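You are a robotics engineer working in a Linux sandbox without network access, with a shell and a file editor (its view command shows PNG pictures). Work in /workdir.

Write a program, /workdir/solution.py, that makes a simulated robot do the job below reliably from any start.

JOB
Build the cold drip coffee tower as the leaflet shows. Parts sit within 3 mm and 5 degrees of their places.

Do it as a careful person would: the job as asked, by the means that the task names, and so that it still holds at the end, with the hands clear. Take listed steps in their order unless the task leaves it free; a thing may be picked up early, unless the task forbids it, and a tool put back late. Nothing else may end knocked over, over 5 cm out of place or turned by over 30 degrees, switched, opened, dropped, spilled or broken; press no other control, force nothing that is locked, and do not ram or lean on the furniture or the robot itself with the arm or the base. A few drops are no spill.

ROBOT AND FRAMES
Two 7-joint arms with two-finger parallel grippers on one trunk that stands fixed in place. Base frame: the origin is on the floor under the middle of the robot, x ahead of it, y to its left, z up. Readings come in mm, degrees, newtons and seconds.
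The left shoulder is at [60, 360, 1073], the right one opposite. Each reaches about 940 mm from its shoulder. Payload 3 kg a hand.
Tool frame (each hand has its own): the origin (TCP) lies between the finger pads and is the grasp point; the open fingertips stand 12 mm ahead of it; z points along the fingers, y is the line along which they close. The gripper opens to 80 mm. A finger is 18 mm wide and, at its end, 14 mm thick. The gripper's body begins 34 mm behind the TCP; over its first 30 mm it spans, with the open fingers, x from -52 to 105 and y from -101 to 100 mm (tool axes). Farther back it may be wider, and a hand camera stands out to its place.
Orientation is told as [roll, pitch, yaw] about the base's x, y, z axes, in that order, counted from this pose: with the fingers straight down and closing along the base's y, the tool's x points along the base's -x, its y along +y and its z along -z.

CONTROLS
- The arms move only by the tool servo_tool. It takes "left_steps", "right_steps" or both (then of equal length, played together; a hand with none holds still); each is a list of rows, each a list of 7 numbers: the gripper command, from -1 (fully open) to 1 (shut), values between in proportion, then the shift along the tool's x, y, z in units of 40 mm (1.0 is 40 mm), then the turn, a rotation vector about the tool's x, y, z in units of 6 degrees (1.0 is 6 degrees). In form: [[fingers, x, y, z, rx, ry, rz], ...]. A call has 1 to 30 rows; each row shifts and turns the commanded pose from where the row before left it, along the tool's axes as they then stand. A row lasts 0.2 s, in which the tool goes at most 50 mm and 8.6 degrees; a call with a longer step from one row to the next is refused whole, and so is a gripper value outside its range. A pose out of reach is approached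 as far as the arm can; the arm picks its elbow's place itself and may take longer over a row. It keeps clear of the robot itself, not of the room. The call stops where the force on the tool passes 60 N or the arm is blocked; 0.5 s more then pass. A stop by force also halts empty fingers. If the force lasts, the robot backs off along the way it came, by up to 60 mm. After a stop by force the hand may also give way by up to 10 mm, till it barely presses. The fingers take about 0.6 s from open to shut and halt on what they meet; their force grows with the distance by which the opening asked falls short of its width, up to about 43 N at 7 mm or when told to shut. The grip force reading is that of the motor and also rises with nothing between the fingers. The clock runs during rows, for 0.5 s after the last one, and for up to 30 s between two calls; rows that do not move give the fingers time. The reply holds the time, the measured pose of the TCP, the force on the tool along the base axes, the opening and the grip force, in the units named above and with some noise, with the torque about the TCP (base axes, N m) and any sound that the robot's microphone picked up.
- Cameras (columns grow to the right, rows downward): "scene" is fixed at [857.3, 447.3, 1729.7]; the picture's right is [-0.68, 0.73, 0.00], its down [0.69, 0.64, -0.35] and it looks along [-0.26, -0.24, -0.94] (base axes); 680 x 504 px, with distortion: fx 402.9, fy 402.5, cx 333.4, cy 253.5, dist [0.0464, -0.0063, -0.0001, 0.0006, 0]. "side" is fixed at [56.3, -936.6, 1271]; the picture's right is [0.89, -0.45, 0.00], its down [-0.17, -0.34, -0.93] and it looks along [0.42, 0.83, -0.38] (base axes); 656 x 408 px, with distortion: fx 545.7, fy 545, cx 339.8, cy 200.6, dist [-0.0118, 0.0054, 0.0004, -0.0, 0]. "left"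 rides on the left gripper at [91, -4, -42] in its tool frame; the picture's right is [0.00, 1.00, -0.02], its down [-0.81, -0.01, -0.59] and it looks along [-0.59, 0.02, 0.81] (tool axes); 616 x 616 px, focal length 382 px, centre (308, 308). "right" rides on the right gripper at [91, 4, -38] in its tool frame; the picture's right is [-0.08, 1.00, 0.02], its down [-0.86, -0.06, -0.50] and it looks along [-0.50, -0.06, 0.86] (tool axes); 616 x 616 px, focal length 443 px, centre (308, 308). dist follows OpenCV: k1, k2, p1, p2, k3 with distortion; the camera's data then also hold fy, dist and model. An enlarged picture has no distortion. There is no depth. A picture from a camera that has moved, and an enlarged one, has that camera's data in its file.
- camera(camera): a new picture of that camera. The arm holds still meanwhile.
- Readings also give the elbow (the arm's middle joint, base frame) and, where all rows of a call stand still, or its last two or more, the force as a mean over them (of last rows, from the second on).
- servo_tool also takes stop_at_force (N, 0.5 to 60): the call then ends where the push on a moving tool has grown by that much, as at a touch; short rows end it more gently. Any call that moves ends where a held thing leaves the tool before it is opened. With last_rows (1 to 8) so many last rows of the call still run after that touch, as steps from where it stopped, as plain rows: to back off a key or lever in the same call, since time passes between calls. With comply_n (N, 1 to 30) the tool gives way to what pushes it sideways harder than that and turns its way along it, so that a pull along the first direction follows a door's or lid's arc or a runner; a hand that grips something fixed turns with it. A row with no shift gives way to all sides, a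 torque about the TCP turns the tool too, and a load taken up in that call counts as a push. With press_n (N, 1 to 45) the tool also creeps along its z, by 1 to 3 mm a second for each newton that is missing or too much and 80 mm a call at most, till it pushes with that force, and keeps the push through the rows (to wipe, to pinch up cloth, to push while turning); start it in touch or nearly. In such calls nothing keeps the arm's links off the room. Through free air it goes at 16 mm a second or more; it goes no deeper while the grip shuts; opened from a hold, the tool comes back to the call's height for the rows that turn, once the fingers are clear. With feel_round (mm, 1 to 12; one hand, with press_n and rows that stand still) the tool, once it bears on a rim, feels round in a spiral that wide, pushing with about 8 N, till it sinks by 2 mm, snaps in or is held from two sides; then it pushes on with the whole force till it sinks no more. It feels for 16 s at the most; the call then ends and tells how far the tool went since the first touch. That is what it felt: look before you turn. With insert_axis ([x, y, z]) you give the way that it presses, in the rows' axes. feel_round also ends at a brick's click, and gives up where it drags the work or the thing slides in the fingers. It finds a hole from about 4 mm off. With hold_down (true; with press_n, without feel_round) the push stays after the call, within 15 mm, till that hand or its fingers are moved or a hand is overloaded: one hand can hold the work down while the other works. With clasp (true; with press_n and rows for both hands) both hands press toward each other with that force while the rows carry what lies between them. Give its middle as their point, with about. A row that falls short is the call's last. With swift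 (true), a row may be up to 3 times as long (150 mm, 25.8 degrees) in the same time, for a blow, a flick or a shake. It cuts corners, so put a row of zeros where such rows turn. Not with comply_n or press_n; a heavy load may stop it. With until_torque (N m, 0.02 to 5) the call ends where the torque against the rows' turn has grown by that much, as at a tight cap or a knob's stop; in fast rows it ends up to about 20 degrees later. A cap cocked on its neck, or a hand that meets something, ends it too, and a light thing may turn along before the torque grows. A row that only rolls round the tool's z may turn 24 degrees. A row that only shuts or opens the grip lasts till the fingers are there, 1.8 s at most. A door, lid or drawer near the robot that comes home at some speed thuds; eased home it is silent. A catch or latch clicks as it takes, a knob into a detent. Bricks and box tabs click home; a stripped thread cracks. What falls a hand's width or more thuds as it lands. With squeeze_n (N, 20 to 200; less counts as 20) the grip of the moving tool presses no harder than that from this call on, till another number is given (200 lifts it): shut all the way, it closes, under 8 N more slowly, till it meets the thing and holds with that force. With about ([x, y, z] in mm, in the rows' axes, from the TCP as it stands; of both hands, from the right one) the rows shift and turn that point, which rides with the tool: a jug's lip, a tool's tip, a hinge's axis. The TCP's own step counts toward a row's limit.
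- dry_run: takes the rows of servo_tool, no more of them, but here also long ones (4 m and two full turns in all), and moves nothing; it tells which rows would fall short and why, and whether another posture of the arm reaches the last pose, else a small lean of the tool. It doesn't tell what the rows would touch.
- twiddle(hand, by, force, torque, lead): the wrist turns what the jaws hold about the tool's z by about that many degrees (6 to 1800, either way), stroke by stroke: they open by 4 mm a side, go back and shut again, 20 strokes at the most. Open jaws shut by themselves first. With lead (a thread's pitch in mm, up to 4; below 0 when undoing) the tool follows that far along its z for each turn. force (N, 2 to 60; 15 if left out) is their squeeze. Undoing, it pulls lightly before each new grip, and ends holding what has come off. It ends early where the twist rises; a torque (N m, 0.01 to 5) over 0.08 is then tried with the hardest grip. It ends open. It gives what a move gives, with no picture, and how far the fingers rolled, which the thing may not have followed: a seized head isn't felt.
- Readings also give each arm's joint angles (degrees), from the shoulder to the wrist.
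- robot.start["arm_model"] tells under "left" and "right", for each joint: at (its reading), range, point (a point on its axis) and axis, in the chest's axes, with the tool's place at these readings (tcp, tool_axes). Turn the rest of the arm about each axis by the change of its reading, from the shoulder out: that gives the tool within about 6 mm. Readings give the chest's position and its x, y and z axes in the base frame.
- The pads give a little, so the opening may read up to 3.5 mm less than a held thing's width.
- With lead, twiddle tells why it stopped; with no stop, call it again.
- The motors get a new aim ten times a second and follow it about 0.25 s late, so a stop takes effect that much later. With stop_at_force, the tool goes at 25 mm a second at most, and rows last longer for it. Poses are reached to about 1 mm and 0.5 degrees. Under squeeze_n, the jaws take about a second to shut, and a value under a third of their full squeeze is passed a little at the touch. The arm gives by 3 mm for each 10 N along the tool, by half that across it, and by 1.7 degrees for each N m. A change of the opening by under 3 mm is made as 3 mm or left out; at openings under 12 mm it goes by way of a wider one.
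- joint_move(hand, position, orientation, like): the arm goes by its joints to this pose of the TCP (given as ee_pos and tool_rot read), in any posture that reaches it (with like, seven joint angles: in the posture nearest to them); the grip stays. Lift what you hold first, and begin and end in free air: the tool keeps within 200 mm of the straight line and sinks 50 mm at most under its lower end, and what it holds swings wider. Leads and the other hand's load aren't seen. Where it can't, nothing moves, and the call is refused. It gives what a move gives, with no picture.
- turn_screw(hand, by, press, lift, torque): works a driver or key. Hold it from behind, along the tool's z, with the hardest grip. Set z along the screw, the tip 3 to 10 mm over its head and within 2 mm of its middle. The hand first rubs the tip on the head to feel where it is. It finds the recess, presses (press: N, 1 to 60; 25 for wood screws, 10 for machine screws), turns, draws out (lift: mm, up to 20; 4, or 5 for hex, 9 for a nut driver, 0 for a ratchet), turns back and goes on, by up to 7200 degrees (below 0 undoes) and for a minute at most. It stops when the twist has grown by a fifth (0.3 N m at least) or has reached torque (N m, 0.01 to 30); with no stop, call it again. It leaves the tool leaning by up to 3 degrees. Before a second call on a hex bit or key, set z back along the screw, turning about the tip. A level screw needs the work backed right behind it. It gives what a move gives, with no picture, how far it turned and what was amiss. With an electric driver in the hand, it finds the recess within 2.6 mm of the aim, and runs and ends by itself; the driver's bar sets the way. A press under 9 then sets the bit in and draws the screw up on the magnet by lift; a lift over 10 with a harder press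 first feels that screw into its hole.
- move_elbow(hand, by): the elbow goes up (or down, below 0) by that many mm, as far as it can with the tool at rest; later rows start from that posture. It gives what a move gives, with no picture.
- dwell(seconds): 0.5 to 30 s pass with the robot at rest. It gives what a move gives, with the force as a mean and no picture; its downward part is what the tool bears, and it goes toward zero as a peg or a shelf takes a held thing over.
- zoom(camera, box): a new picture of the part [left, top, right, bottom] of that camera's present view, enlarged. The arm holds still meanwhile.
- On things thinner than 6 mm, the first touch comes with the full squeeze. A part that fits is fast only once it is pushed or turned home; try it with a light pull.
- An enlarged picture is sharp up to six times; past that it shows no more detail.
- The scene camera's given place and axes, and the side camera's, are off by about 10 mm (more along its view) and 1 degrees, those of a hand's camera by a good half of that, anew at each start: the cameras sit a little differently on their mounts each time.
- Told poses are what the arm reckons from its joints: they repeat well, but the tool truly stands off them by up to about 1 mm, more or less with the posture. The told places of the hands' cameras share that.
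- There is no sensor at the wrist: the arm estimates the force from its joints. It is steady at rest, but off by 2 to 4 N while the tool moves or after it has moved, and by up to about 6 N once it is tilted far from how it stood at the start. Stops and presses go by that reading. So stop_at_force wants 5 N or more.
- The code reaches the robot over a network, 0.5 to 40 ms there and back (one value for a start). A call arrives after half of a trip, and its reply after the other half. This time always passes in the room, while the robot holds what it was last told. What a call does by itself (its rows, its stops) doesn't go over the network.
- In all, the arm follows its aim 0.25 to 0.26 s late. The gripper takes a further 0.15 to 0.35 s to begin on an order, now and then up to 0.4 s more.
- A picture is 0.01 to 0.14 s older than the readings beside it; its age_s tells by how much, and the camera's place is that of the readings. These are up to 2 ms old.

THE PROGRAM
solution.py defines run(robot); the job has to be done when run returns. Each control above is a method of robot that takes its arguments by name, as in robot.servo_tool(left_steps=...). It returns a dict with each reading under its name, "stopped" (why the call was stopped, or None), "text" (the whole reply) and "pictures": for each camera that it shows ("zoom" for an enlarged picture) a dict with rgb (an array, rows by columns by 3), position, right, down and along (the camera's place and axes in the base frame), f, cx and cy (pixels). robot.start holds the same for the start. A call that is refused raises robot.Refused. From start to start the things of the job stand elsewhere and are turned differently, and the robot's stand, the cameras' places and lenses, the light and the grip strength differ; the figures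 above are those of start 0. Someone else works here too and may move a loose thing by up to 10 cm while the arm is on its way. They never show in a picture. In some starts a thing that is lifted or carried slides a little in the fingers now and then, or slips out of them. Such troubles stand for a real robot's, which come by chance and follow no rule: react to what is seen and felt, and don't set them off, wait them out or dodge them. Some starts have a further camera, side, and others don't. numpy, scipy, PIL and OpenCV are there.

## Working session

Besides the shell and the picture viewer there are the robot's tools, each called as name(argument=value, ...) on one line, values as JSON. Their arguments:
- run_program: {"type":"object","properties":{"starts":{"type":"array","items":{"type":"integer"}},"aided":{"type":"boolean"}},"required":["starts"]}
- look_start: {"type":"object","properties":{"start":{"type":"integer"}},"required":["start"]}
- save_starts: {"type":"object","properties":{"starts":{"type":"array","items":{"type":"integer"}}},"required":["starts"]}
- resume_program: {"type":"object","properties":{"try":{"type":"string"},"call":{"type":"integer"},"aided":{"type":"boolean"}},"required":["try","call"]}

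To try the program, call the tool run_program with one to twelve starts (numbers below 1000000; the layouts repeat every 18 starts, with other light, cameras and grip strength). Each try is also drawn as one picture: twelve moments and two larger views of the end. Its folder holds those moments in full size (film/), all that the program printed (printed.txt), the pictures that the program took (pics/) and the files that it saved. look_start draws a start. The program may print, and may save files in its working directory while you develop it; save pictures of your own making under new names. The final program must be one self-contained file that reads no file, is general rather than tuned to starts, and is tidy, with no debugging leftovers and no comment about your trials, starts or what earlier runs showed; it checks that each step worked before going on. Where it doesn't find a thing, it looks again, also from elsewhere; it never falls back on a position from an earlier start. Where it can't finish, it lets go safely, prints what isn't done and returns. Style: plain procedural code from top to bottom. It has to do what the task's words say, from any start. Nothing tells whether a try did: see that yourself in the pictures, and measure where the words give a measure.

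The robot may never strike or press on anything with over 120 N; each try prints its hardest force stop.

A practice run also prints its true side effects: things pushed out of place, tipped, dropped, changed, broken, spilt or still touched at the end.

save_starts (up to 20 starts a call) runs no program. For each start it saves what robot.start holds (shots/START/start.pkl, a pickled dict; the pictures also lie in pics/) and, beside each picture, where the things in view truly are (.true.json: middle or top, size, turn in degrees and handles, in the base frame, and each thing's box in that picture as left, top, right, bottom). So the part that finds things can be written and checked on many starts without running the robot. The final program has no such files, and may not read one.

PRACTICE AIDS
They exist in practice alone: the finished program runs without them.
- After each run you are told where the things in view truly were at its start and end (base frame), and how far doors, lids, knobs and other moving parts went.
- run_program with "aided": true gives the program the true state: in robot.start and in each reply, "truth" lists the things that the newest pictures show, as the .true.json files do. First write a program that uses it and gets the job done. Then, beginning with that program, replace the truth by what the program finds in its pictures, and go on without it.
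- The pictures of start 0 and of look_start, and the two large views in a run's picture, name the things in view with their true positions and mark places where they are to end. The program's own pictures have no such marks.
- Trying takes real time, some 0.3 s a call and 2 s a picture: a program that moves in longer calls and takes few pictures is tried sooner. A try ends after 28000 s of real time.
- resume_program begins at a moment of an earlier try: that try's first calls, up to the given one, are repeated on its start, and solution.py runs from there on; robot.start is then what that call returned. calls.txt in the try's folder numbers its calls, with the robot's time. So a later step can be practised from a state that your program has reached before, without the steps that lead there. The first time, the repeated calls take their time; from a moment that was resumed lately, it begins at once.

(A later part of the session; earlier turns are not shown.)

run_program(starts=[30,37,45,48,53,54,55,63,64,65,66,68], aided=true)

```text
start 30: the program ran to its end; ended at 814 s after 565 calls; force stops 0; side effects: none; picture: runs/027_start30/film.png
truly, at the start (base frame, mm): tower base middle [768.0, 80.0, 731.0], turned 91.0 degrees; tower upright middle [712.0, 237.0, 724.0], turned -7.0 degrees; tower upright middle [785.0, 375.0, 724.0], turned -2.0 degrees; pale shelf middle [893.0, 246.0, 725.0], turned -98.0 degrees; dark shelf middle [664.0, 16.0, 725.0], turned -85.0 degrees; glass carafe middle [852.0, -55.0, 757.0], turned -92.0 degrees; grounds glass middle [577.0, -259.0, 746.0], turned 49.0 degrees; shower screen middle [902.0, -210.0, 731.0], turned -145.0 degrees; water tank middle [688.0, -108.0, 758.0], turned 107.0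 degrees; drip valve middle [771.0, -152.0, 779.0], turned -116.0 degrees; tank lid middle [764.0, -235.0, 727.0], turned 171.0 degrees; door lever middle [481.0, 555.0, 967.0], turned to -0.0 degrees (shut 0.0, open 40.0); valve holder middle [771.0, -152.0, 731.0], turned -85.0 degrees; door middle [210.0, 572.0, 947.0], turned to 0.0 degrees (shut 0.0, open 100.0); knock rod middle [638.0, -505.0, 716.0], turned -46.0 degrees
truly, at the end (base frame, mm): tower base middle [768.0, 80.0, 731.0], turned 91.0 degrees; tower upright middle [767.0, 131.0, 826.0], turned -89.0 degrees; tower upright middle [768.0, 29.0, 826.0], turned 90.0 degrees; pale shelf middle [767.0, 80.0, 832.0], turned -90.0 degrees; dark shelf middle [768.0, 80.0, 916.0], turned -90.0 degrees; glass carafe middle [767.0, 79.0, 777.0], turned -167.0 degrees; grounds glass middle [767.0, 80.0, 855.0], turned 34.0 degrees; shower screen middle [767.0, 80.0, 877.0], turned -130.0 degrees; water tank middle [768.0, 81.0, 950.0], turned 138.0 degrees; drip valve middle [768.0, 81.0, 961.0], turned -106.0 degrees; tank lid middle [768.0, 80.0, 991.0], turned -130.0 degrees; door lever middle [481.0, 555.0, 967.0], turned to -0.0 degrees (shut 0.0, open 40.0); door middle [210.0, 572.0, 947.0], turned to 0.0 degrees (shut 0.0, open 100.0)
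truly, parts that move: door lever turns from 0 (shut) to 40 (open) degrees: -0 at the start, -0 to -0 on the way, -0 at the end; door turns from 0 (shut) to 100 (open) degrees: 0 at the start, 0 to 0 on the way, 0 at the end
['LAY_DOWN carafe r[1,0,73 t30 ^ w42]0.7 t 142.0 state 1 call 64', 'The tower is built.']

start 37: the program ran to its end; ended at 790 s after 550 calls; force stops 0; side effects: none; picture: runs/027_start37/film.png
truly, at the start (base frame, mm): tower base middle [753.0, 113.0, 652.0], turned -160.0 degrees; tower upright middle [662.0, 320.0, 645.0], turned 0.0 degrees; tower upright middle [654.0, 421.0, 645.0], turned 10.0 degrees; pale shelf middle [595.0, 192.0, 646.0], turned -79.0 degrees; dark shelf middle [826.0, 291.0, 646.0], turned -83.0 degrees; glass carafe middle [705.0, -4.0, 679.0], turned 44.0 degrees; grounds glass middle [567.0, 20.0, 668.0], turned 119.0 degrees; shower screen middle [870.0, -133.0, 652.0], turned -40.0 degrees; water tank middle [622.0, -146.0, 679.0], turned -73.0 degrees; drip valve middle [816.0, -74.0, 701.0], turned 96.0 degrees; tank lid middle [717.0, -162.0, 648.0], turned -158.0 degrees; knock rod middle [635.0, -340.0, 695.0], turned -112.0 degrees; valve holder middle [816.0, -74.0, 652.0], turned -90.0 degrees; knock box middle [822.0, -375.0, 726.0], turned -83.0 degrees; door lever middle [389.0, 615.0, 941.0], turned to -0.0 degrees (shut 0.0, open 40.0)
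truly, at the end (base frame, mm): tower base middle [753.0, 116.0, 652.0], turned -162.0 degrees; tower upright middle [703.0, 99.0, 751.0], turned 18.0 degrees; tower upright middle [802.0, 133.0, 751.0], turned 18.0 degrees; pale shelf middle [753.0, 116.0, 757.0], turned 18.0 degrees; dark shelf middle [753.0, 116.0, 844.0], turned 18.0 degrees; glass carafe middle [752.0, 117.0, 700.0], turned -58.0 degrees; grounds glass middle [753.0, 116.0, 780.0], turned 138.0 degrees; shower screen middle [754.0, 116.0, 803.0], turned -111.0 degrees; water tank middle [754.0, 116.0, 879.0], turned -55.0 degrees; drip valve middle [755.0, 116.0, 890.0], turned 130.0 degrees; tank lid middle [755.0, 116.0, 922.0], turned -111.0 degrees; door lever middle [389.0, 615.0, 941.0], turned to -0.0 degrees (shut 0.0, open 40.0); knock rod middle [635.0, -340.0, 695.0], turned -112.0 degrees
truly, parts that move: door lever turns from 0 (shut) to 40 (open) degrees: -0 at the start, -0 to -0 on the way, -0 at the end; door turns from 0 (shut) to 100 (open) degrees: 0 at the start, 0 to 0 on the way, 0 at the end
['LAY_DOWN shower screen r[2,0,31 t45 ^ w6]2.0 t 459.9 state 11 call 293', 'The tower is built.']

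start 45: the program ran to its end; ended at 1006 s after 657 calls; force stops 0; side effects: none; picture: runs/027_start45/film.png
truly, at the start (base frame, mm): tower base middle [669.0, 73.0, 753.0], turned 95.0 degrees; tower upright middle [657.0, 251.0, 745.0], turned 6.0 degrees; tower upright middle [701.0, 343.0, 745.0], turned -14.0 degrees; pale shelf middle [557.0, 57.0, 746.0], turned 87.0 degrees; dark shelf middle [807.0, 70.0, 746.0], turned 102.0 degrees; glass carafe middle [766.0, -242.0, 781.0], turned 96.0 degrees; grounds glass middle [559.0, -235.0, 769.0], turned -76.0 degrees; shower screen middle [553.0, -125.0, 753.0], turned 155.0 degrees; water tank middle [678.0, -228.0, 782.0], turned -157.0 degrees; drip valve middle [815.0, -115.0, 805.0], turned -33.0 degrees; tank lid middle [746.0, -87.0, 749.0], turned -164.0 degrees; knock rod middle [612.0, -441.0, 704.0], turned -35.0 degrees; valve holder middle [815.0, -115.0, 753.0], turned -84.0 degrees; door lever middle [392.0, 556.0, 952.0], turned to -0.0 degrees (shut 0.0, open 40.0); knock box middle [788.0, -453.0, 734.0], turned -124.0 degrees
truly, at the end (base frame, mm): tower base middle [670.0, 76.0, 753.0], turned 95.0 degrees; tower upright middle [675.0, 26.0, 857.0], turned -85.0 degrees; tower upright middle [666.0, 125.0, 857.0], turned -85.0 degrees; pale shelf middle [670.0, 75.0, 863.0], turned 95.0 degrees; dark shelf middle [670.0, 76.0, 955.0], turned 95.0 degrees; glass carafe middle [671.0, 75.0, 803.0], turned 136.0 degrees; grounds glass middle [670.0, 76.0, 888.0], turned -99.0 degrees; shower screen middle [671.0, 75.0, 912.0], turned -140.0 degrees; water tank middle [670.0, 77.0, 992.0], turned -97.0 degrees; drip valve middle [669.0, 77.0,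 1003.0], turned 9.0 degrees; tank lid middle [669.0, 77.0, 1036.0], turned 126.0 degrees; door lever middle [392.0, 556.0, 952.0], turned to -0.0 degrees (shut 0.0, open 40.0)
truly, parts that move: door lever turns from 0 (shut) to 40 (open) degrees: -0 at the start, -0 to -0 on the way, -0 at the end; door turns from 0 (shut) to 100 (open) degrees: 0 at the start, 0 to 0 on the way, 0 at the end
['LAY_DOWN dark shelf l[-42,0,13 t0 - w51]1.9 t 199.2 state 3 call 93', 'Setback: the first upright slipped out of the fingers', 'Setback: the carafe has slid in the fingers', 'Setback: the water tank is not where it was', 'The tower is built.']

start 48: the program ran to its end; ended at 854 s after 585 calls; force stops 0; side effects: none; picture: runs/027_start48/film.png
truly, at the start (base frame, mm): tower base middle [768.0, 80.0, 731.0], turned 91.0 degrees; tower upright middle [712.0, 237.0, 724.0], turned -7.0 degrees; tower upright middle [785.0, 375.0, 724.0], turned -2.0 degrees; pale shelf middle [893.0, 246.0, 725.0], turned -98.0 degrees; dark shelf middle [664.0, 16.0, 725.0], turned -85.0 degrees; glass carafe middle [852.0, -55.0, 757.0], turned -92.0 degrees; grounds glass middle [577.0, -259.0, 746.0], turned 49.0 degrees; shower screen middle [902.0, -210.0, 731.0], turned -145.0 degrees; water tank middle [688.0, -108.0, 758.0], turned 107.0 degrees; drip valve middle [771.0, -152.0, 779.0], turned -116.0 degrees; tank lid middle [764.0, -235.0, 727.0], turned 171.0 degrees; door lever middle [481.0, 555.0, 967.0], turned to -0.0 degrees (shut 0.0, open 40.0); valve holder middle [771.0, -152.0, 731.0], turned -85.0 degrees; knock rod middle [638.0, -505.0, 716.0], turned -46.0 degrees; knock box middle [834.0, -450.0, 748.0], turned -86.0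 degrees; door middle [210.0, 572.0, 947.0], turned to 0.0 degrees (shut 0.0, open 100.0)
truly, at the end (base frame, mm): tower base middle [766.0, 82.0, 731.0], turned 87.0 degrees; tower upright middle [769.0, 133.0, 826.0], turned -93.0 degrees; tower upright middle [764.0, 31.0, 826.0], turned -93.0 degrees; pale shelf middle [766.0, 82.0, 832.0], turned -93.0 degrees; dark shelf middle [767.0, 82.0, 916.0], turned -93.0 degrees; glass carafe middle [766.0, 83.0, 777.0], turned -80.0 degrees; grounds glass middle [766.0, 82.0, 855.0], turned 30.0 degrees; shower screen middle [765.0, 82.0, 877.0], turned -133.0 degrees; water tank middle [768.0, 82.0, 950.0], turned 133.0 degrees; drip valve middle [768.0, 82.0, 961.0], turned -111.0 degrees; tank lid middle [768.0, 82.0, 991.0], turned -133.0 degrees; door lever middle [481.0, 555.0, 967.0], turned to -0.0 degrees (shut 0.0, open 40.0); knock rod middle [638.0, -505.0, 716.0], turned -46.0 degrees; door middle [210.0, 572.0, 947.0], turned to 0.0 degrees (shut 0.0, open 100.0)
truly, parts that move: door lever turns from 0 (shut) to 40 (open) degrees: -0 at the start, -0 to -0 on the way, -0 at the end; door turns from 0 (shut) to 100 (open) degrees: 0 at the start, 0 to 0 on the way, 0 at the end
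['LAY_DOWN carafe r[-1,0,73 t30 v w42]0.6 t 142.5 state 1 call 63', 'Setback: the first upright slipped out of the fingers', 'The tower is built.']

start 53: the program ran to its end; ended at 771 s after 554 calls; force stops 0; side effects: none; picture: runs/027_start53/film.png
truly, at the start (base frame, mm): tower base middle [768.0, 26.0, 841.0], turned 174.0 degrees; tower upright middle [675.0, 247.0, 831.0], turned 8.0 degrees; tower upright middle [753.0, 390.0, 831.0], turned 11.0 degrees; pale shelf middle [579.0, 51.0, 833.0], turned -93.0 degrees; dark shelf middle [867.0, 226.0, 833.0], turned -96.0 degrees; glass carafe middle [628.0, -107.0, 874.0], turned -63.0 degrees; grounds glass middle [668.0, -236.0, 860.0], turned 167.0 degrees; shower screen middle [740.0, -302.0, 841.0], turned -173.0 degrees; water tank middle [811.0, -254.0, 875.0], turned -160.0 degrees; drip valve middle [813.0, -146.0, 903.0], turned -176.0 degrees; tank lid middle [575.0, -190.0, 836.0], turned 30.0 degrees; valve holder middle [813.0, -146.0, 841.0], turned -84.0 degrees; tumbler middle [954.0, -297.0, 874.0], turned -150.0 degrees; door lever middle [362.0, 582.0, 1094.0], turned to -0.0 degrees (shut 0.0, open 40.0)
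truly, at the end (base frame, mm): tower base middle [768.0, 26.0, 841.0], turned 174.0 degrees; tower upright middle [826.0, 20.0, 966.0], turned -6.0 degrees; tower upright middle [710.0, 32.0, 966.0], turned -6.0 degrees; pale shelf middle [768.0, 25.0, 973.0], turned 174.0 degrees; dark shelf middle [768.0, 26.0, 1084.0], turned 174.0 degrees; glass carafe middle [768.0, 26.0, 901.0], turned -115.0 degrees; grounds glass middle [768.0, 24.0, 1003.0], turned -48.0 degrees; shower screen middle [769.0, 24.0, 1032.0], turned -133.0 degrees; water tank middle [768.0, 26.0, 1129.0], turned -91.0 degrees; drip valve middle [768.0, 26.0, 1143.0], turned 171.0 degrees; tank lid middle [768.0, 26.0, 1183.0], turned -6.0 degrees; door lever middle [362.0, 582.0, 1094.0], turned to -0.0 degrees (shut 0.0, open 40.0)
truly, parts that move: door lever turns from 0 (shut) to 40 (open) degrees: -0 at the start, -0 to -0 on the way, -0 at the end
['The tower is built.']

start 54: the program ran to its end; ended at 247 s after 151 calls; force stops 0; side effects: none; picture: runs/027_start54/film.png
truly, at the start (base frame, mm): tower base middle [718.0, 95.0, 704.0], turned -94.0 degrees; tower upright middle [663.0, 351.0, 696.0], turned -3.0 degrees; tower upright middle [621.0, 432.0, 696.0], turned -7.0 degrees; pale shelf middle [896.0, 431.0, 697.0], turned -3.0 degrees; dark shelf middle [564.0, 81.0, 697.0], turned -92.0 degrees; glass carafe middle [639.0, 223.0, 731.0], turned 110.0 degrees; grounds glass middle [550.0, -39.0, 720.0], turned -7.0 degrees; shower screen middle [815.0, -113.0, 704.0], turned -76.0 degrees; water tank middle [576.0, -165.0, 732.0], turned -131.0 degrees; drip valve middle [787.0, -39.0, 755.0], turned 66.0 degrees; tank lid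 middle [653.0, -63.0, 700.0], turned -168.0 degrees; knock rod middle [608.0, -353.0, 724.0], turned -83.0 degrees; knock box middle [745.0, -355.0, 755.0], turned -112.0 degrees; valve holder middle [787.0, -39.0, 704.0], turned -72.0 degrees; door lever middle [327.0, 640.0, 982.0], turned to -0.0 degrees (shut 0.0, open 40.0)
truly, at the end (base frame, mm): tower base middle [718.0, 95.0, 704.0], turned -94.0 degrees; tower upright middle [663.0, 351.0, 696.0], turned -3.0 degrees; tower upright middle [621.0, 432.0, 696.0], turned -7.0 degrees; pale shelf middle [896.0, 431.0, 697.0], turned -3.0 degrees; dark shelf middle [564.0, 81.0, 697.0], turned -92.0 degrees; glass carafe middle [639.0, 223.0, 731.0], turned 110.0 degrees; grounds glass middle [550.0, -39.0, 720.0], turned -7.0 degrees; shower screen middle [815.0, -113.0, 704.0], turned -76.0 degrees; water tank middle [576.0, -165.0, 732.0], turned -131.0 degrees; drip valve middle [787.0, -39.0, 755.0], turned 66.0 degrees; tank lid middle [653.0, -63.0, 700.0], turned -168.0 degrees; leaflet middle [949.0, 150.0, 825.0], turned -88.0 degrees; valve holder middle [787.0, -39.0, 704.0], turned -72.0 degrees; knock rod middle [608.0, -353.0, 724.0], turned -83.0 degrees; knock box middle [745.0, -355.0, 755.0], turned -112.0 degrees
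truly, parts that move: door lever turns from 0 (shut) to 40 (open) degrees: -0 at the start, -0 to -0 on the way, -0 at the end
['Setback: the shower screen is nowhere to be seen', 'Not done: first upright, second upright, carafe, pale shelf, grounds glass, shower screen, dark shelf, water t']

start 55: the program ran to its end; ended at 768 s after 544 calls; force stops 0; side effects: none; picture: runs/027_start55/film.png
truly, at the start (base frame, mm): tower base middle [753.0, 114.0, 652.0], turned -160.0 degrees; tower upright middle [662.0, 320.0, 645.0], turned 1.0 degrees; tower upright middle [654.0, 421.0, 645.0], turned 10.0 degrees; pale shelf middle [595.0, 192.0, 646.0], turned -79.0 degrees; dark shelf middle [825.0, 291.0, 646.0], turned -83.0 degrees; glass carafe middle [705.0, -4.0, 679.0], turned 44.0 degrees; grounds glass middle [567.0, 20.0, 668.0], turned 119.0 degrees; shower screen middle [870.0, -132.0, 652.0], turned -40.0 degrees; water tank middle [622.0, -146.0, 679.0], turned -73.0 degrees; drip valve middle [816.0, -74.0, 701.0], turned 96.0 degrees; tank lid middle [717.0, -162.0, 648.0], turned -158.0 degrees; knock rod middle [635.0, -340.0, 695.0], turned -112.0 degrees; knock box middle [822.0, -375.0, 726.0], turned -83.0 degrees; door lever middle [388.0, 615.0, 941.0], turned to -0.0 degrees (shut 0.0, open 40.0); valve holder middle [816.0, -74.0, 652.0], turned -90.0 degrees
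truly, at the end (base frame, mm): tower base middle [752.0, 113.0, 652.0], turned -160.0 degrees; tower upright middle [801.0, 131.0, 751.0], turned 20.0 degrees; tower upright middle [703.0, 95.0, 751.0], turned 20.0 degrees; pale shelf middle [752.0, 113.0, 757.0], turned 20.0 degrees; dark shelf middle [752.0, 113.0, 844.0], turned 20.0 degrees; glass carafe middle [751.0, 114.0, 700.0], turned -55.0 degrees; grounds glass middle [751.0, 112.0, 780.0], turned -174.0 degrees; shower screen middle [751.0, 113.0, 803.0], turned -114.0 degrees; water tank middle [753.0, 113.0, 879.0], turned -53.0 degrees; drip valve middle [753.0, 113.0, 890.0], turned 131.0 degrees; tank lid middle [754.0, 113.0, 922.0], turned -107.0 degrees; door lever middle [388.0, 615.0, 941.0], turned to -0.0 degrees (shut 0.0, open 40.0); knock rod middle [635.0, -340.0, 695.0], turned -112.0 degrees; door middle [122.0, 609.0, 921.0], turned to 0.0 degrees (shut 0.0, open 100.0)
truly, parts that move: door lever turns from 0 (shut) to 40 (open) degrees: -0 at the start, -0 to -0 on the way, -0 at the end; door turns from 0 (shut) to 100 (open) degrees: 0 at the start, 0 to 0 on the way, 0 at the end
['LAY_DOWN shower screen r[2,0,31 t45 ^ w6]2.3 t 132.2 state 1 call 65', 'Setback: the shower screen is not where it was', 'The tower is built.']

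start 63: the program ran to its end; ended at 820 s after 572 calls; force stops 0; side effects: none; picture: runs/027_start63/film.png
truly, at the start (base frame, mm): tower base middle [669.0, 73.0, 753.0], turned 95.0 degrees; tower upright middle [657.0, 251.0, 745.0], turned 6.0 degrees; tower upright middle [701.0, 343.0, 745.0], turned -14.0 degrees; pale shelf middle [557.0, 57.0, 746.0], turned 87.0 degrees; dark shelf middle [807.0, 70.0, 746.0], turned 102.0 degrees; glass carafe middle [766.0, -242.0, 781.0], turned 96.0 degrees; grounds glass middle [559.0, -235.0, 769.0], turned -76.0 degrees; shower screen middle [553.0, -126.0, 753.0], turned 155.0 degrees; water tank middle [678.0, -229.0, 782.0], turned -157.0 degrees; drip valve middle [815.0, -115.0, 805.0], turned -33.0 degrees; tank lid middle [746.0, -88.0, 749.0], turned -164.0 degrees; door lever middle [392.0, 556.0, 952.0], turned to -0.0 degrees (shut 0.0, open 40.0); knock rod middle [611.0, -442.0, 704.0], turned -35.0 degrees; valve holder middle [815.0, -115.0, 753.0], turned -84.0 degrees; leaflet middle [961.0, 38.0, 855.0], turned -90.0 degrees
truly, at the end (base frame, mm): tower base middle [670.0, 74.0, 753.0], turned 95.0 degrees; tower upright middle [674.0, 24.0, 857.0], turned -85.0 degrees; tower upright middle [665.0, 123.0, 857.0], turned -85.0 degrees; pale shelf middle [670.0, 74.0, 863.0], turned -85.0 degrees; dark shelf middle [670.0, 74.0, 955.0], turned 95.0 degrees; glass carafe middle [670.0, 74.0, 803.0], turned 136.0 degrees; grounds glass middle [670.0, 73.0, 888.0], turned -116.0 degrees; shower screen middle [670.0, 73.0, 912.0], turned 175.0 degrees; water tank middle [670.0, 75.0, 992.0], turned -108.0 degrees; drip valve middle [670.0, 75.0, 1003.0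], turned 9.0 degrees; tank lid middle [670.0, 75.0, 1036.0], turned 126.0 degrees; door lever middle [392.0, 556.0, 952.0], turned to -0.0 degrees (shut 0.0, open 40.0)
truly, parts that move: door lever turns from 0 (shut) to 40 (open) degrees: -0 at the start, -0 to -0 on the way, -0 at the end; door turns from 0 (shut) to 100 (open) degrees: 0 at the start, 0 to 0 on the way, 0 at the end
['LAY_DOWN carafe r[2,0,78 t45 ^ w41]0.3 t 136.5 state 1 call 62', 'LAY_DOWN dark shelf l[-58,0,15 t15 v w51]1.3 t 194.1 state 3 call 93', 'The tower is built.']

start 64: the program ran to its end; ended at 1094 s after 723 calls; force stops 0; side effects: none; picture: runs/027_start64/film.png
truly, at the start (base frame, mm): tower base middle [809.0, 100.0, 721.0], turned -10.0 degrees; tower upright middle [745.0, 271.0, 712.0], turned -12.0 degrees; tower upright middle [765.0, 344.0, 712.0], turned -25.0 degrees; pale shelf middle [649.0, 191.0, 714.0], turned 173.0 degrees; dark shelf middle [664.0, 69.0, 714.0], turned -101.0 degrees; glass carafe middle [696.0, -211.0, 750.0], turned 32.0 degrees; grounds glass middle [833.0, -192.0, 738.0], turned 167.0 degrees; shower screen middle [591.0, -225.0, 721.0], turned -52.0 degrees; water tank middle [725.0, -61.0, 750.0], turned -19.0 degrees; drip valve middle [796.0, -112.0, 774.0], turned -73.0 degrees; tank lid middle [617.0, -93.0, 716.0], turned 104.0 degrees; door lever middle [465.0, 591.0, 945.0], turned to -0.0 degrees (shut 0.0, open 40.0); valve holder middle [796.0, -112.0, 721.0], turned -62.0 degrees; knock rod middle [641.0, -420.0, 699.0], turned -136.0 degrees
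truly, at the end (base frame, mm): tower base middle [809.0, 100.0, 721.0], turned -10.0 degrees; tower upright middle [860.0, 91.0, 828.0], turned -10.0 degrees; tower upright middle [757.0, 110.0, 828.0], turned -10.0 degrees; pale shelf middle [808.0, 101.0, 834.0], turned -10.0 degrees; dark shelf middle [809.0, 101.0, 928.0], turned 170.0 degrees; glass carafe middle [808.0, 100.0, 772.0], turned -171.0 degrees; grounds glass middle [809.0, 101.0, 859.0], turned -66.0 degrees; shower screen middle [809.0, 100.0, 884.0], turned -17.0 degrees; water tank middle [810.0, 101.0, 967.0], turned 1.0 degrees; drip valve middle [810.0, 101.0, 979.0], turned -68.0 degrees; tank lid middle [810.0, 101.0, 1013.0], turned 168.0 degrees; door lever middle [465.0, 591.0, 945.0], turned to -0.0 degrees (shut 0.0, open 40.0); door middle [201.0, 618.0, 925.0], turned to 0.0 degrees (shut 0.0, open 100.0)
truly, parts that move: door lever turns from 0 (shut) to 40 (open) degrees: -0 at the start, -0 to -0 on the way, -0 at the end; door turns from 0 (shut) to 100 (open) degrees: 0 at the start, 0 to 0 on the way, 0 at the end
['LAY_DOWN grounds glass r[0,0,53 t15 v w48]0.6 t 139.5 state 1 call 63', 'Setback: the carafe slipped out of the fingers', 'Setback: the carafe has slid in the fingers', 'The tower is built.']

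start 65: the program ran to its end; ended at 803 s after 556 calls; force stops 0; side effects: none; picture: runs/027_start65/film.png
truly, at the start (base frame, mm): tower base middle [780.0, 151.0, 787.0], turned -141.0 degrees; tower upright middle [662.0, 363.0, 780.0], turned 19.0 degrees; tower upright middle [734.0, 494.0, 780.0], turned -7.0 degrees; pale shelf middle [614.0, 153.0, 781.0], turned -136.0 degrees; dark shelf middle [813.0, 361.0, 781.0], turned -95.0 degrees; glass carafe middle [854.0, 34.0, 814.0], turned -74.0 degrees; grounds glass middle [572.0, 13.0, 803.0], turned 70.0 degrees; shower screen middle [705.0, 26.0, 787.0], turned -16.0 degrees; water tank middle [614.0, -103.0, 814.0], turned 115.0 degrees; drip valve middle [726.0, -106.0, 836.0], turned 137.0 degrees; tank lid middle [778.0, 2.0, 783.0], turned -164.0 degrees; door lever middle [341.0, 661.0, 987.0], turned to -0.0 degrees (shut 0.0, open 40.0); valve holder middle [726.0, -106.0, 787.0], turned -70.0 degrees; washing-up liquid middle [840.0, -116.0, 883.0], turned 123.0 degrees; knock rod middle [681.0, -322.0, 729.0], turned -119.0 degrees
truly, at the end (base frame, mm): tower base middle [779.0, 153.0, 787.0], turned -142.0 degrees; tower upright middle [738.0, 120.0, 886.0], turned 38.0 degrees; tower upright middle [820.0, 185.0, 886.0], turned 38.0 degrees; pale shelf middle [778.0, 153.0, 892.0], turned 38.0 degrees; dark shelf middle [779.0, 152.0, 980.0], turned -142.0 degrees; glass carafe middle [779.0, 153.0, 835.0], turned -110.0 degrees; grounds glass middle [779.0, 153.0, 916.0], turned 78.0 degrees; shower screen middle [779.0, 153.0, 939.0], turned -23.0 degrees; water tank middle [780.0, 152.0, 1016.0], turned 138.0 degrees; drip valve middle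 [780.0, 152.0, 1027.0], turned 155.0 degrees; tank lid middle [780.0, 152.0, 1058.0], turned -141.0 degrees
truly, parts that move: door lever turns from 0 (shut) to 40 (open) degrees: -0 at the start, -0 to -0 on the way, -0 at the end
['LAY_DOWN carafe l[-1,0,76 t30 v w43]0.3 t 128.2 state 1 call 59', 'Setback: the dark shelf is not where it was', 'The tower is built.']

start 66: the program ran to its end; ended at 274 s after 180 calls; force stops 0; side effects: none; picture: runs/027_start66/film.png
truly, at the start (base frame, mm): tower base middle [768.0, 80.0, 731.0], turned 91.0 degrees; tower upright middle [712.0, 237.0, 724.0], turned -7.0 degrees; tower upright middle [785.0, 375.0, 724.0], turned -2.0 degrees; pale shelf middle [893.0, 246.0, 725.0], turned -98.0 degrees; dark shelf middle [664.0, 16.0, 725.0], turned -85.0 degrees; glass carafe middle [852.0, -55.0, 757.0], turned -92.0 degrees; grounds glass middle [577.0, -259.0, 746.0], turned 49.0 degrees; shower screen middle [902.0, -210.0, 731.0], turned -145.0 degrees; water tank middle [688.0, -108.0, 758.0], turned 107.0 degrees; drip valve middle [771.0, -152.0, 779.0], turned -116.0 degrees; tank lid middle [764.0, -235.0, 727.0], turned 171.0 degrees; door lever middle [481.0, 555.0, 967.0], turned to -0.0 degrees (shut 0.0, open 40.0); valve holder middle [771.0, -152.0, 731.0], turned -85.0 degrees; knock rod middle [638.0, -505.0, 716.0], turned -46.0 degrees; knock box middle [834.0, -450.0, 748.0], turned -86.0 degrees
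truly, at the end (base frame, mm): tower base middle [768.0, 80.0, 731.0], turned 91.0 degrees; tower upright middle [712.0, 237.0, 724.0], turned -7.0 degrees; tower upright middle [785.0, 375.0, 724.0], turned -2.0 degrees; pale shelf middle [893.0, 246.0, 725.0], turned -98.0 degrees; dark shelf middle [664.0, 16.0, 725.0], turned -85.0 degrees; glass carafe middle [852.0, -55.0, 757.0], turned -92.0 degrees; grounds glass middle [577.0, -259.0, 746.0], turned 49.0 degrees; shower screen middle [902.0, -210.0, 731.0], turned -145.0 degrees; water tank middle [688.0, -108.0, 758.0], turned 107.0 degrees; drip valve middle [771.0, -152.0, 779.0], turned -116.0 degrees; tank lid middle [764.0, -235.0, 727.0], turned 171.0 degrees; valve holder middle [771.0, -152.0, 731.0], turned -85.0 degrees; leaflet middle [1019.0, 55.0, 854.0], turned -94.0 degrees; door lever middle [481.0, 555.0, 967.0], turned to -0.0 degrees (shut 0.0, open 40.0); knock box middle [834.0, -450.0, 748.0], turned -86.0 degrees; door middle [210.0, 572.0, 947.0], turned to 0.0 degrees (shut 0.0, open 100.0)
truly, parts that move: door lever turns from 0 (shut) to 40 (open) degrees: -0 at the start, -0 to -0 on the way, -0 at the end; door turns from 0 (shut) to 100 (open) degrees: 0 at the start, 0 to 0 on the way, 0 at the end
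['Setback: the shower screen is nowhere to be seen', 'Not done: first upright, second upright, carafe, pale shelf, grounds glass, shower screen, dark shelf, water t']

start 68: the program ran to its end; ended at 690 s after 495 calls; force stops 0; side effects: none; picture: runs/027_start68/film.png
truly, at the start (base frame, mm): tower base middle [709.0, 116.0, 730.0], turned -69.0 degrees; tower upright middle [679.0, 295.0, 723.0], turned 7.0 degrees; tower upright middle [827.0, 262.0, 723.0], turned 102.0 degrees; pale shelf middle [608.0, 73.0, 724.0], turned 104.0 degrees; dark shelf middle [696.0, 417.0, 724.0], turned 149.0 degrees; glass carafe middle [756.0, -27.0, 756.0], turned -72.0 degrees; grounds glass middle [616.0, -193.0, 745.0], turned -138.0 degrees; shower screen middle [846.0, -154.0, 730.0], turned -100.0 degrees; water tank middle [600.0, -54.0, 757.0], turned -75.0 degrees; drip valve middle [833.0, -9.0, 778.0], turned -74.0 degrees; tank lid middle [786.0, -111.0, 726.0], turned -49.0 degrees; washing-up liquid middle [608.0, -418.0, 820.0], turned -74.0 degrees; door lever middle [359.0, 627.0, 981.0], turned to -0.0 degrees (shut 0.0, open 40.0); valve holder middle [833.0, -9.0, 730.0], turned -89.0 degrees; knock rod middle [716.0, -381.0, 725.0], turned -69.0 degrees
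truly, at the end (base frame, mm): tower base middle [708.0, 117.0, 730.0], turned -72.0 degrees; tower upright middle [726.0, 65.0, 827.0], turned -72.0 degrees; tower upright middle [691.0, 169.0, 827.0], turned -72.0 degrees; pale shelf middle [709.0, 116.0, 832.0], turned 108.0 degrees; dark shelf middle [709.0, 117.0, 918.0], turned 108.0 degrees; glass carafe middle [708.0, 118.0, 777.0], turned -81.0 degrees; grounds glass middle [709.0, 116.0, 855.0], turned -104.0 degrees; shower screen middle [710.0, 117.0, 878.0], turned -37.0 degrees; water tank middle [709.0, 116.0, 952.0], turned -26.0 degrees; drip valve middle [709.0, 116.0, 963.0], turned -72.0 degrees; tank lid middle [709.0, 117.0, 994.0], turned -1.0 degrees; door lever middle [359.0, 627.0, 981.0], turned to -0.0 degrees (shut 0.0, open 40.0); washing-up liquid middle [608.0, -418.0, 820.0], turned -74.0 degrees
truly, parts that move: door lever turns from 0 (shut) to 40 (open) degrees: -0 at the start, -0 to -0 on the way, -0 at the end
['The tower is built.']
```

```bash
cd /workdir && wc -l src/*.py && cat src/3_survey.py
```

```text
   231 src/1_shapes.py
   212 src/2_vision.py
   237 src/3_survey.py
   303 src/4_arms.py
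   329 src/5_plan.py
   129 src/6_moves.py
   235 src/7_sight.py
   288 src/8_job.py
   113 src/dev.py
    43 src/x_base.py
    19 src/x_feel.py
    33 src/x_kin.py
    17 src/x_ref.py
    12 src/x_wr.py
  2201 total
# ---------------------------------------------------------------------------------------------
# Making sense of the survey: cameras, table, leaflet and parts
# ---------------------------------------------------------------------------------------------

HANDS = ("left", "right")
SIDES = {"left": 1, "right": -1}
CELL = 2.5
MAP = np.stack(np.meshgrid(np.arange(440, 1040, CELL), np.arange(-520, 820, CELL), indexing="ij"), axis=-1)

# The height at which a standing part shows best from above, and the turn after which it looks the same.
PLAN_VIEWS = {"base": (28, 180), "pale shelf": (14, 180), "dark shelf": (14, 180), "valve holder": (28, 90),
              "carafe": (32, 0), "grounds glass": (42, 0), "shower screen": (2, 0), "water tank": (14, 0),
              "tank lid": (19, 0)}

# The angles from upright at which a part can rest on the table, the usual one first.
RESTS = {**dict.fromkeys(SHAPES, (0,)), **dict.fromkeys(("carafe", "grounds glass", "water tank"), (0, 90, 180)),
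         "upright": (90,), "shower screen": (0, 127), "drip valve": (92,), "tank lid": (0, 180)}


def crossings(views, seen_by, rays):
    """For pairs of rays from two views each: by how much they miss each other, where, and how far away."""
    poses = np.array([view.pose for view in views])[seen_by]
    first, second = np.einsum("nkij,nkj->kni", poses[..., :3, :3], rays)
    between, normal = poses[:, 1, :3, 3] - poses[:, 0, :3, 3], np.cross(first, second)
    size = length(normal) + 1e-9
    depth = (np.cross(between, second) * normal).sum(axis=1) / size ** 2
    return (normal * between).sum(axis=1) / size, poses[:, 0, :3, 3] + first * depth[:, None], depth


def match_views(views):
    """Marks seen in two views, mostly those on the leaflet: the views' numbers and the rays in their frames."""
    sift, marks, seen_by, rays = cv2.SIFT_create(contrastThreshold=0.03), [], [], []
    for number, view in enumerate(views):
        grey = cv2.cvtColor(view.rgb, cv2.COLOR_RGB2GRAY)
        keys, codes = sift.detectAndCompute(cv2.convertScaleAbs(grey, alpha=130 / max(np.median(grey), 1)), None)
        if len(keys) > 1:
            pixels = np.array([key.pt for key in keys]) - 0.25
            marks.append((number, rays_through(view, pixels) @ view.pose[:3, :3], codes))
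    for (a, rays_a, codes_a), (b, rays_b, codes_b) in itertools.combinations(marks, 2):
        for best, second in cv2.BFMatcher().knnMatch(codes_a, codes_b, k=2):
            if best.distance < 0.72 * second.distance:
                seen_by.append((a, b))
                rays.append((rays_a[best.queryIdx], rays_b[best.trainIdx]))
    seen_by, rays = np.array(seen_by), np.array(rays)
    miss, _, depth = crossings(views, seen_by, rays)
    good = (abs(miss) < 30) & (depth > 180) & (depth < 1000)
    return seen_by[good], rays[good]


def make_rays_meet(views, matches, free, tolerances):
    """Adjust the free trims (camera shift, camera turn, joint offsets) until matched rays meet."""
    stiffness = np.tile(np.repeat([0.003, 0.01, 0.7], [3, 3, 7])[free], 2)

    def misses(values):
        W.trim["left"][free], W.trim["right"][free] = values.reshape(2, -1)
        pose_views(views)
        return np.r_[crossings(views, *matches)[0], np.tile(stiffness * values, 100)]

    for tolerance in tolerances:
        values = np.concatenate([W.trim[hand][free] for hand in HANDS])
        misses(least_squares(misses, values, loss="cauchy", f_scale=tolerance, max_nfev=12).x)


def sight_fingers(views, hand):
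    """Shift a camera on its mount so that it sees its own finger pads where they are."""
    pieces = [(box(9, 2, -6, 12), 1), (box(8.5, 3.25, -5.4, 10.2, "pad"), 6.25),
              (box(8.5, 2.5, -5.4, 10.2, "finger"), 12), (box(9.5, 9, -25, -5.5), 16.5)]
    half = W.reply[hand + "_gripper_width"] / 2
    tips = [thing([solid], shift(y=side * (half + y))) for side in (-1, 1) for solid, y in pieces]
    own = [SimpleNamespace(**{**vars(view), "pose": mount(hand), "blinds": []}) for view in views if view.camera == hand]
    result = fit(own, tips, [], [2, 2, 2, 0.2, 0.2, 0.2], np.eye(4))
    if result.share > 0.6:
        W.trim[hand][:3] -= result.change[:3]


def calibrate(views):
    """Find how each camera sits on its hand and how each joint is off. Returns the places of the marks used."""
    W.white = {hand: np.median([view.rgb[::4, ::4] for view in views if view.camera == hand], axis=(0, 1, 2))
               for hand in HANDS}
    matches = match_views(views)
    make_rays_meet(views, matches, slice(0, 6), (4.0, 1.2))
    make_rays_meet(views, matches, slice(0, 12), (0.5,))
    for hand in HANDS:
        sight_fingers(views, hand)
    make_rays_meet(views, matches, slice(3, 12), (0.8, 0.4))
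    miss, points, _ = crossings(views, *matches)
    return points[abs(miss) < 0.8]


def find_leaflet(marks):
    """A slab round the leaflet, from the plane that holds most of the marks above the table."""
    marks = marks[abs(marks[:, 2] - W.table - 180) < 160]
    trios = marks[W.random.integers(len(marks), size=(200, 3))]
    normals = np.cross(trios[:, 1] - trios[:, 0], trios[:, 2] - trios[:, 0])
    on_plane = abs(np.einsum("tnc,tc->tn", marks - trios[:, :1], normals)) < 2.5 * length(normals)[:, None]
    marks = marks[on_plane[on_plane.sum(axis=1).argmax()]]
    marks = marks[cKDTree(marks).query(marks, [12])[0][:, 0] < 45]
    normal = np.linalg.svd(marks - marks.mean(axis=0), full_matrices=False)[2][2]
    normal *= np.sign(normal[0])
    across = unit(np.cross(UP, normal))
    pose = frame(np.c_[normal, across, np.cross(normal, across)], marks.mean(axis=0))
    local = apply(inverse(pose), marks)
    (_, right, low), (_, left, high) = local.min(axis=0), local.max(axis=0)
    return thing([box(50, (left - right) / 2 + 20, low - 60, high + 25, x=50)], pose @ shift(y=(left + right) / 2))


def on_level(cells, height):
    return np.concatenate([cells, np.full((*cells.shape[:-1], 1), height)], axis=-1)


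def unblinded(view, pixels):
    """Whether pixels lie in the picture and off the robot's own hands."""
    if not hasattr(view, "free"):
        rows, columns = np.mgrid[0:view.rgb.shape[0] + 4:4, 0:view.rgb.shape[1] + 4:4]
        depth, _ = render(view.blinds, view.pose[:3, 3], rays_through(view, np.c_[columns.ravel(), rows.ravel()]))
        view.free = ndimage.minimum_filter(np.isinf(depth).reshape(rows.shape), 3).astype(np.float32)
    return in_picture(view, pixels) & (sample(view.free, pixels / 4) > 0.99)


def plan_layers(views, points, image_of=features):
    """What each view shows at points of a level grid, and which of them it sees."""
    pixels = [project(view, points) for view in views]
    return (np.array([sample(image_of(view), at) for view, at in zip(views, pixels)]),
            np.array([unblinded(view, at) for view, at in zip(views, pixels)], np.float32))


def plan_picture(layers, seen):
    weights = seen.reshape(seen.shape + (1,) * (layers.ndim - seen.ndim))
    return (layers * weights).sum(axis=0) / np.maximum(weights.sum(axis=0), 1)


def find_table(views):
    """Set the table's colour in each camera and, from where the flat parts agree in all views, its rough height."""
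    cells, eye_height = MAP[40:170:2, 180:400:2], np.mean([view.pose[2, 3] for view in views])
    heights, discord = eye_height - np.arange(260, 600, 3.0), []
    for height in heights:
        layers, seen = plan_layers(views, on_level(cells, height))
        mean, shared = plan_picture(layers, seen), seen * (seen.sum(axis=0) > 2)
        discord.append((length(layers - mean) ** 2 * shared).sum() / (length(layers) ** 2 * shared).sum())
    W.table = heights[np.argmin(discord)] - 12
    for hand in HANDS:
        own = [view for view in views if view.camera == hand]
        layers, seen = plan_layers(own, on_level(cells, W.table), lambda view: view.rgb)
        colours = layers[seen > 0].astype(float)
        tint = colours / W.white[hand]
        W.white[hand] = np.median(colours[np.ptp(tint, axis=1) < 0.15 * tint.mean(axis=1)], axis=0)
    for view in views:
        del view.features


def speckle(view):
    """Small dark dots, as on the shower screen."""
    grey = cv2.GaussianBlur(np.log(view.rgb.mean(axis=2, dtype=np.float32) + 8), (0, 0), 0.7)
    ring = cv2.circle(np.zeros((7, 7), np.uint8), (3, 3), 3, 1)
    return np.clip(cv2.erode(grey, ring) - grey - 0.04, 0, 0.15)


def resting(kind, side=0):
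    """A part at the origin of the table, standing as in the tower or turned onto its side or head."""
    item = part(kind, turn(y=side))
    points = apply(item.pose, np.vstack([outline(solid, UP, 2.0)[0] for solid in item.solids]))
    middle = ball(item)[0]
    return moved(item, shift(-middle[0], -middle[1], W.table - points[:, 2].min()) @ item.pose)


def likeness(picture, item, height):
    """How much each cell of a plan picture looks like the middle of the thing, from 0 to 1."""
    half = int(ball(item)[1] / CELL) + 4
    cells = CELL * np.stack(np.mgrid[-half:half + 1, -half:half + 1], axis=-1)
    points, pattern, body = on_level(cells, height).reshape(-1, 3), 0.0, False
    for eye in np.array([(-250, -150, 420), (-250, 150, 420), (-80, 0, 420)]) + height * UP:
        colour = np.nan_to_num(render([item], eye, unit(points - eye))[1], nan=1.1).reshape(*cells.shape[:2], 3)
        pattern, body = pattern + (colour - 1) @ FEATURES.T / 3, body | (colour != 1).any(axis=2)
    mask = ndimage.binary_fill_holes(ndimage.binary_dilation(body, iterations=3))

    def mean(image, kernel):
        return cv2.filter2D(image, -1, (kernel / mask.sum()).astype(np.float32))

    common = sum(mean(picture[..., k], pattern[..., k]) for k in range(3))
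    level, power = mean(picture, mask), mean(length(picture) ** 2, mask)
    own_level, own_power = pattern[mask].mean(axis=0), np.mean(length(pattern[mask]) ** 2)
    own_variance = own_power - own_level @ own_level
    same_colour = common / np.sqrt((power + 0.2 * own_power) * own_power)
    same_form = (common - level @ own_level) / np.sqrt((power - length(level) ** 2 + 0.2 * own_variance) * own_variance)
    return np.maximum(same_colour, 0) * np.maximum(same_form, 0)


def candidates(views, kind, others, side=0):
    """The likeliest poses of a part on the table, clear of the other things."""
    item = resting(kind, side)
    height, period = (ball(item)[0][2] - W.table + 5, 360 * (side < 180)) if side else PLAN_VIEWS[kind]
    points = on_level(MAP, W.table + height * (1 if side else W.tall))
    yaws = np.arange(0, max(period, 1), 6.0)
    if kind == "shower screen":
        speckles = cv2.GaussianBlur(plan_picture(*plan_layers(views, points, speckle)), (0, 0), 12 / CELL)
        scores = np.array([speckles] * len(yaws))
    else:
        picture = plan_picture(*plan_layers(views, points))
        scores = np.array([likeness(picture, moved(item, turn(z=yaw) @ item.pose), points[0, 0, 2]) for yaw in yaws])
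    floor = on_level(MAP, W.table + 5)
    for other in others:
        near = length(floor - ball(other)[0]) < ball(other)[1] + 20
        local = apply(inverse(other.pose), floor[near])
        scores[:, near] *= np.min([solid_distance(solid, local) for solid in other.solids], axis=0) > 8
    found, toppled = [], period == 360 and item.solids[0].round
    for _ in range(8 if toppled else 3):
        best, *cell = np.unravel_index(np.argmax(scores), scores.shape)
        found.append(moved(item, shift(*MAP[tuple(cell)]) @ turn(z=yaws[best]) @ item.pose))
        alike = abs((yaws - yaws[best] + 180) % 360 - 180) <= (42 if toppled else 180)
        scores[alike[:, None, None] & (length(MAP - MAP[tuple(cell)]) < 35)] = -1
    return found


def sliding(kind, across, turning):
    """The spread of a thing that can only slide and turn on the table."""
    return [across, across, 0, 0, 0, 0 if SHAPES[kind][0].round else turning]


def merit(result):
    return result.share * min(result.count, 60)


def locate(views, kind, others, side):
    """The best fit of a part anywhere on the table."""
    spread = [6, 6, 0, 0, 0, 10 if SHAPES[kind][0].round else 4] if side % 180 else sliding(kind, 6, 4)
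    return max((fit(views, [item], others, spread) for item in candidates(views, kind, others, side)), key=merit)


def measure_kit(views):
    """Set the kit's two scales and the table's height from an upright and the pale shelf."""
    W.wide = W.tall = 1.0
    for kind, side, scales in (("upright", 90, (0.08, 0.08)), ("pale shelf", 0, (0.04, 0)), ("upright", 90, (0, 0.03))):
        fits = [fit(views, [item], [], [7, 7, 3, 0, 0, 3, *scales]) for item in candidates(views, kind, [], side)]
        change = max(fits, key=lambda result: result.share).change
        W.table, W.wide, W.tall = W.table + change[2], W.wide * (1 + change[6]), W.tall * (1 + change[7])
```

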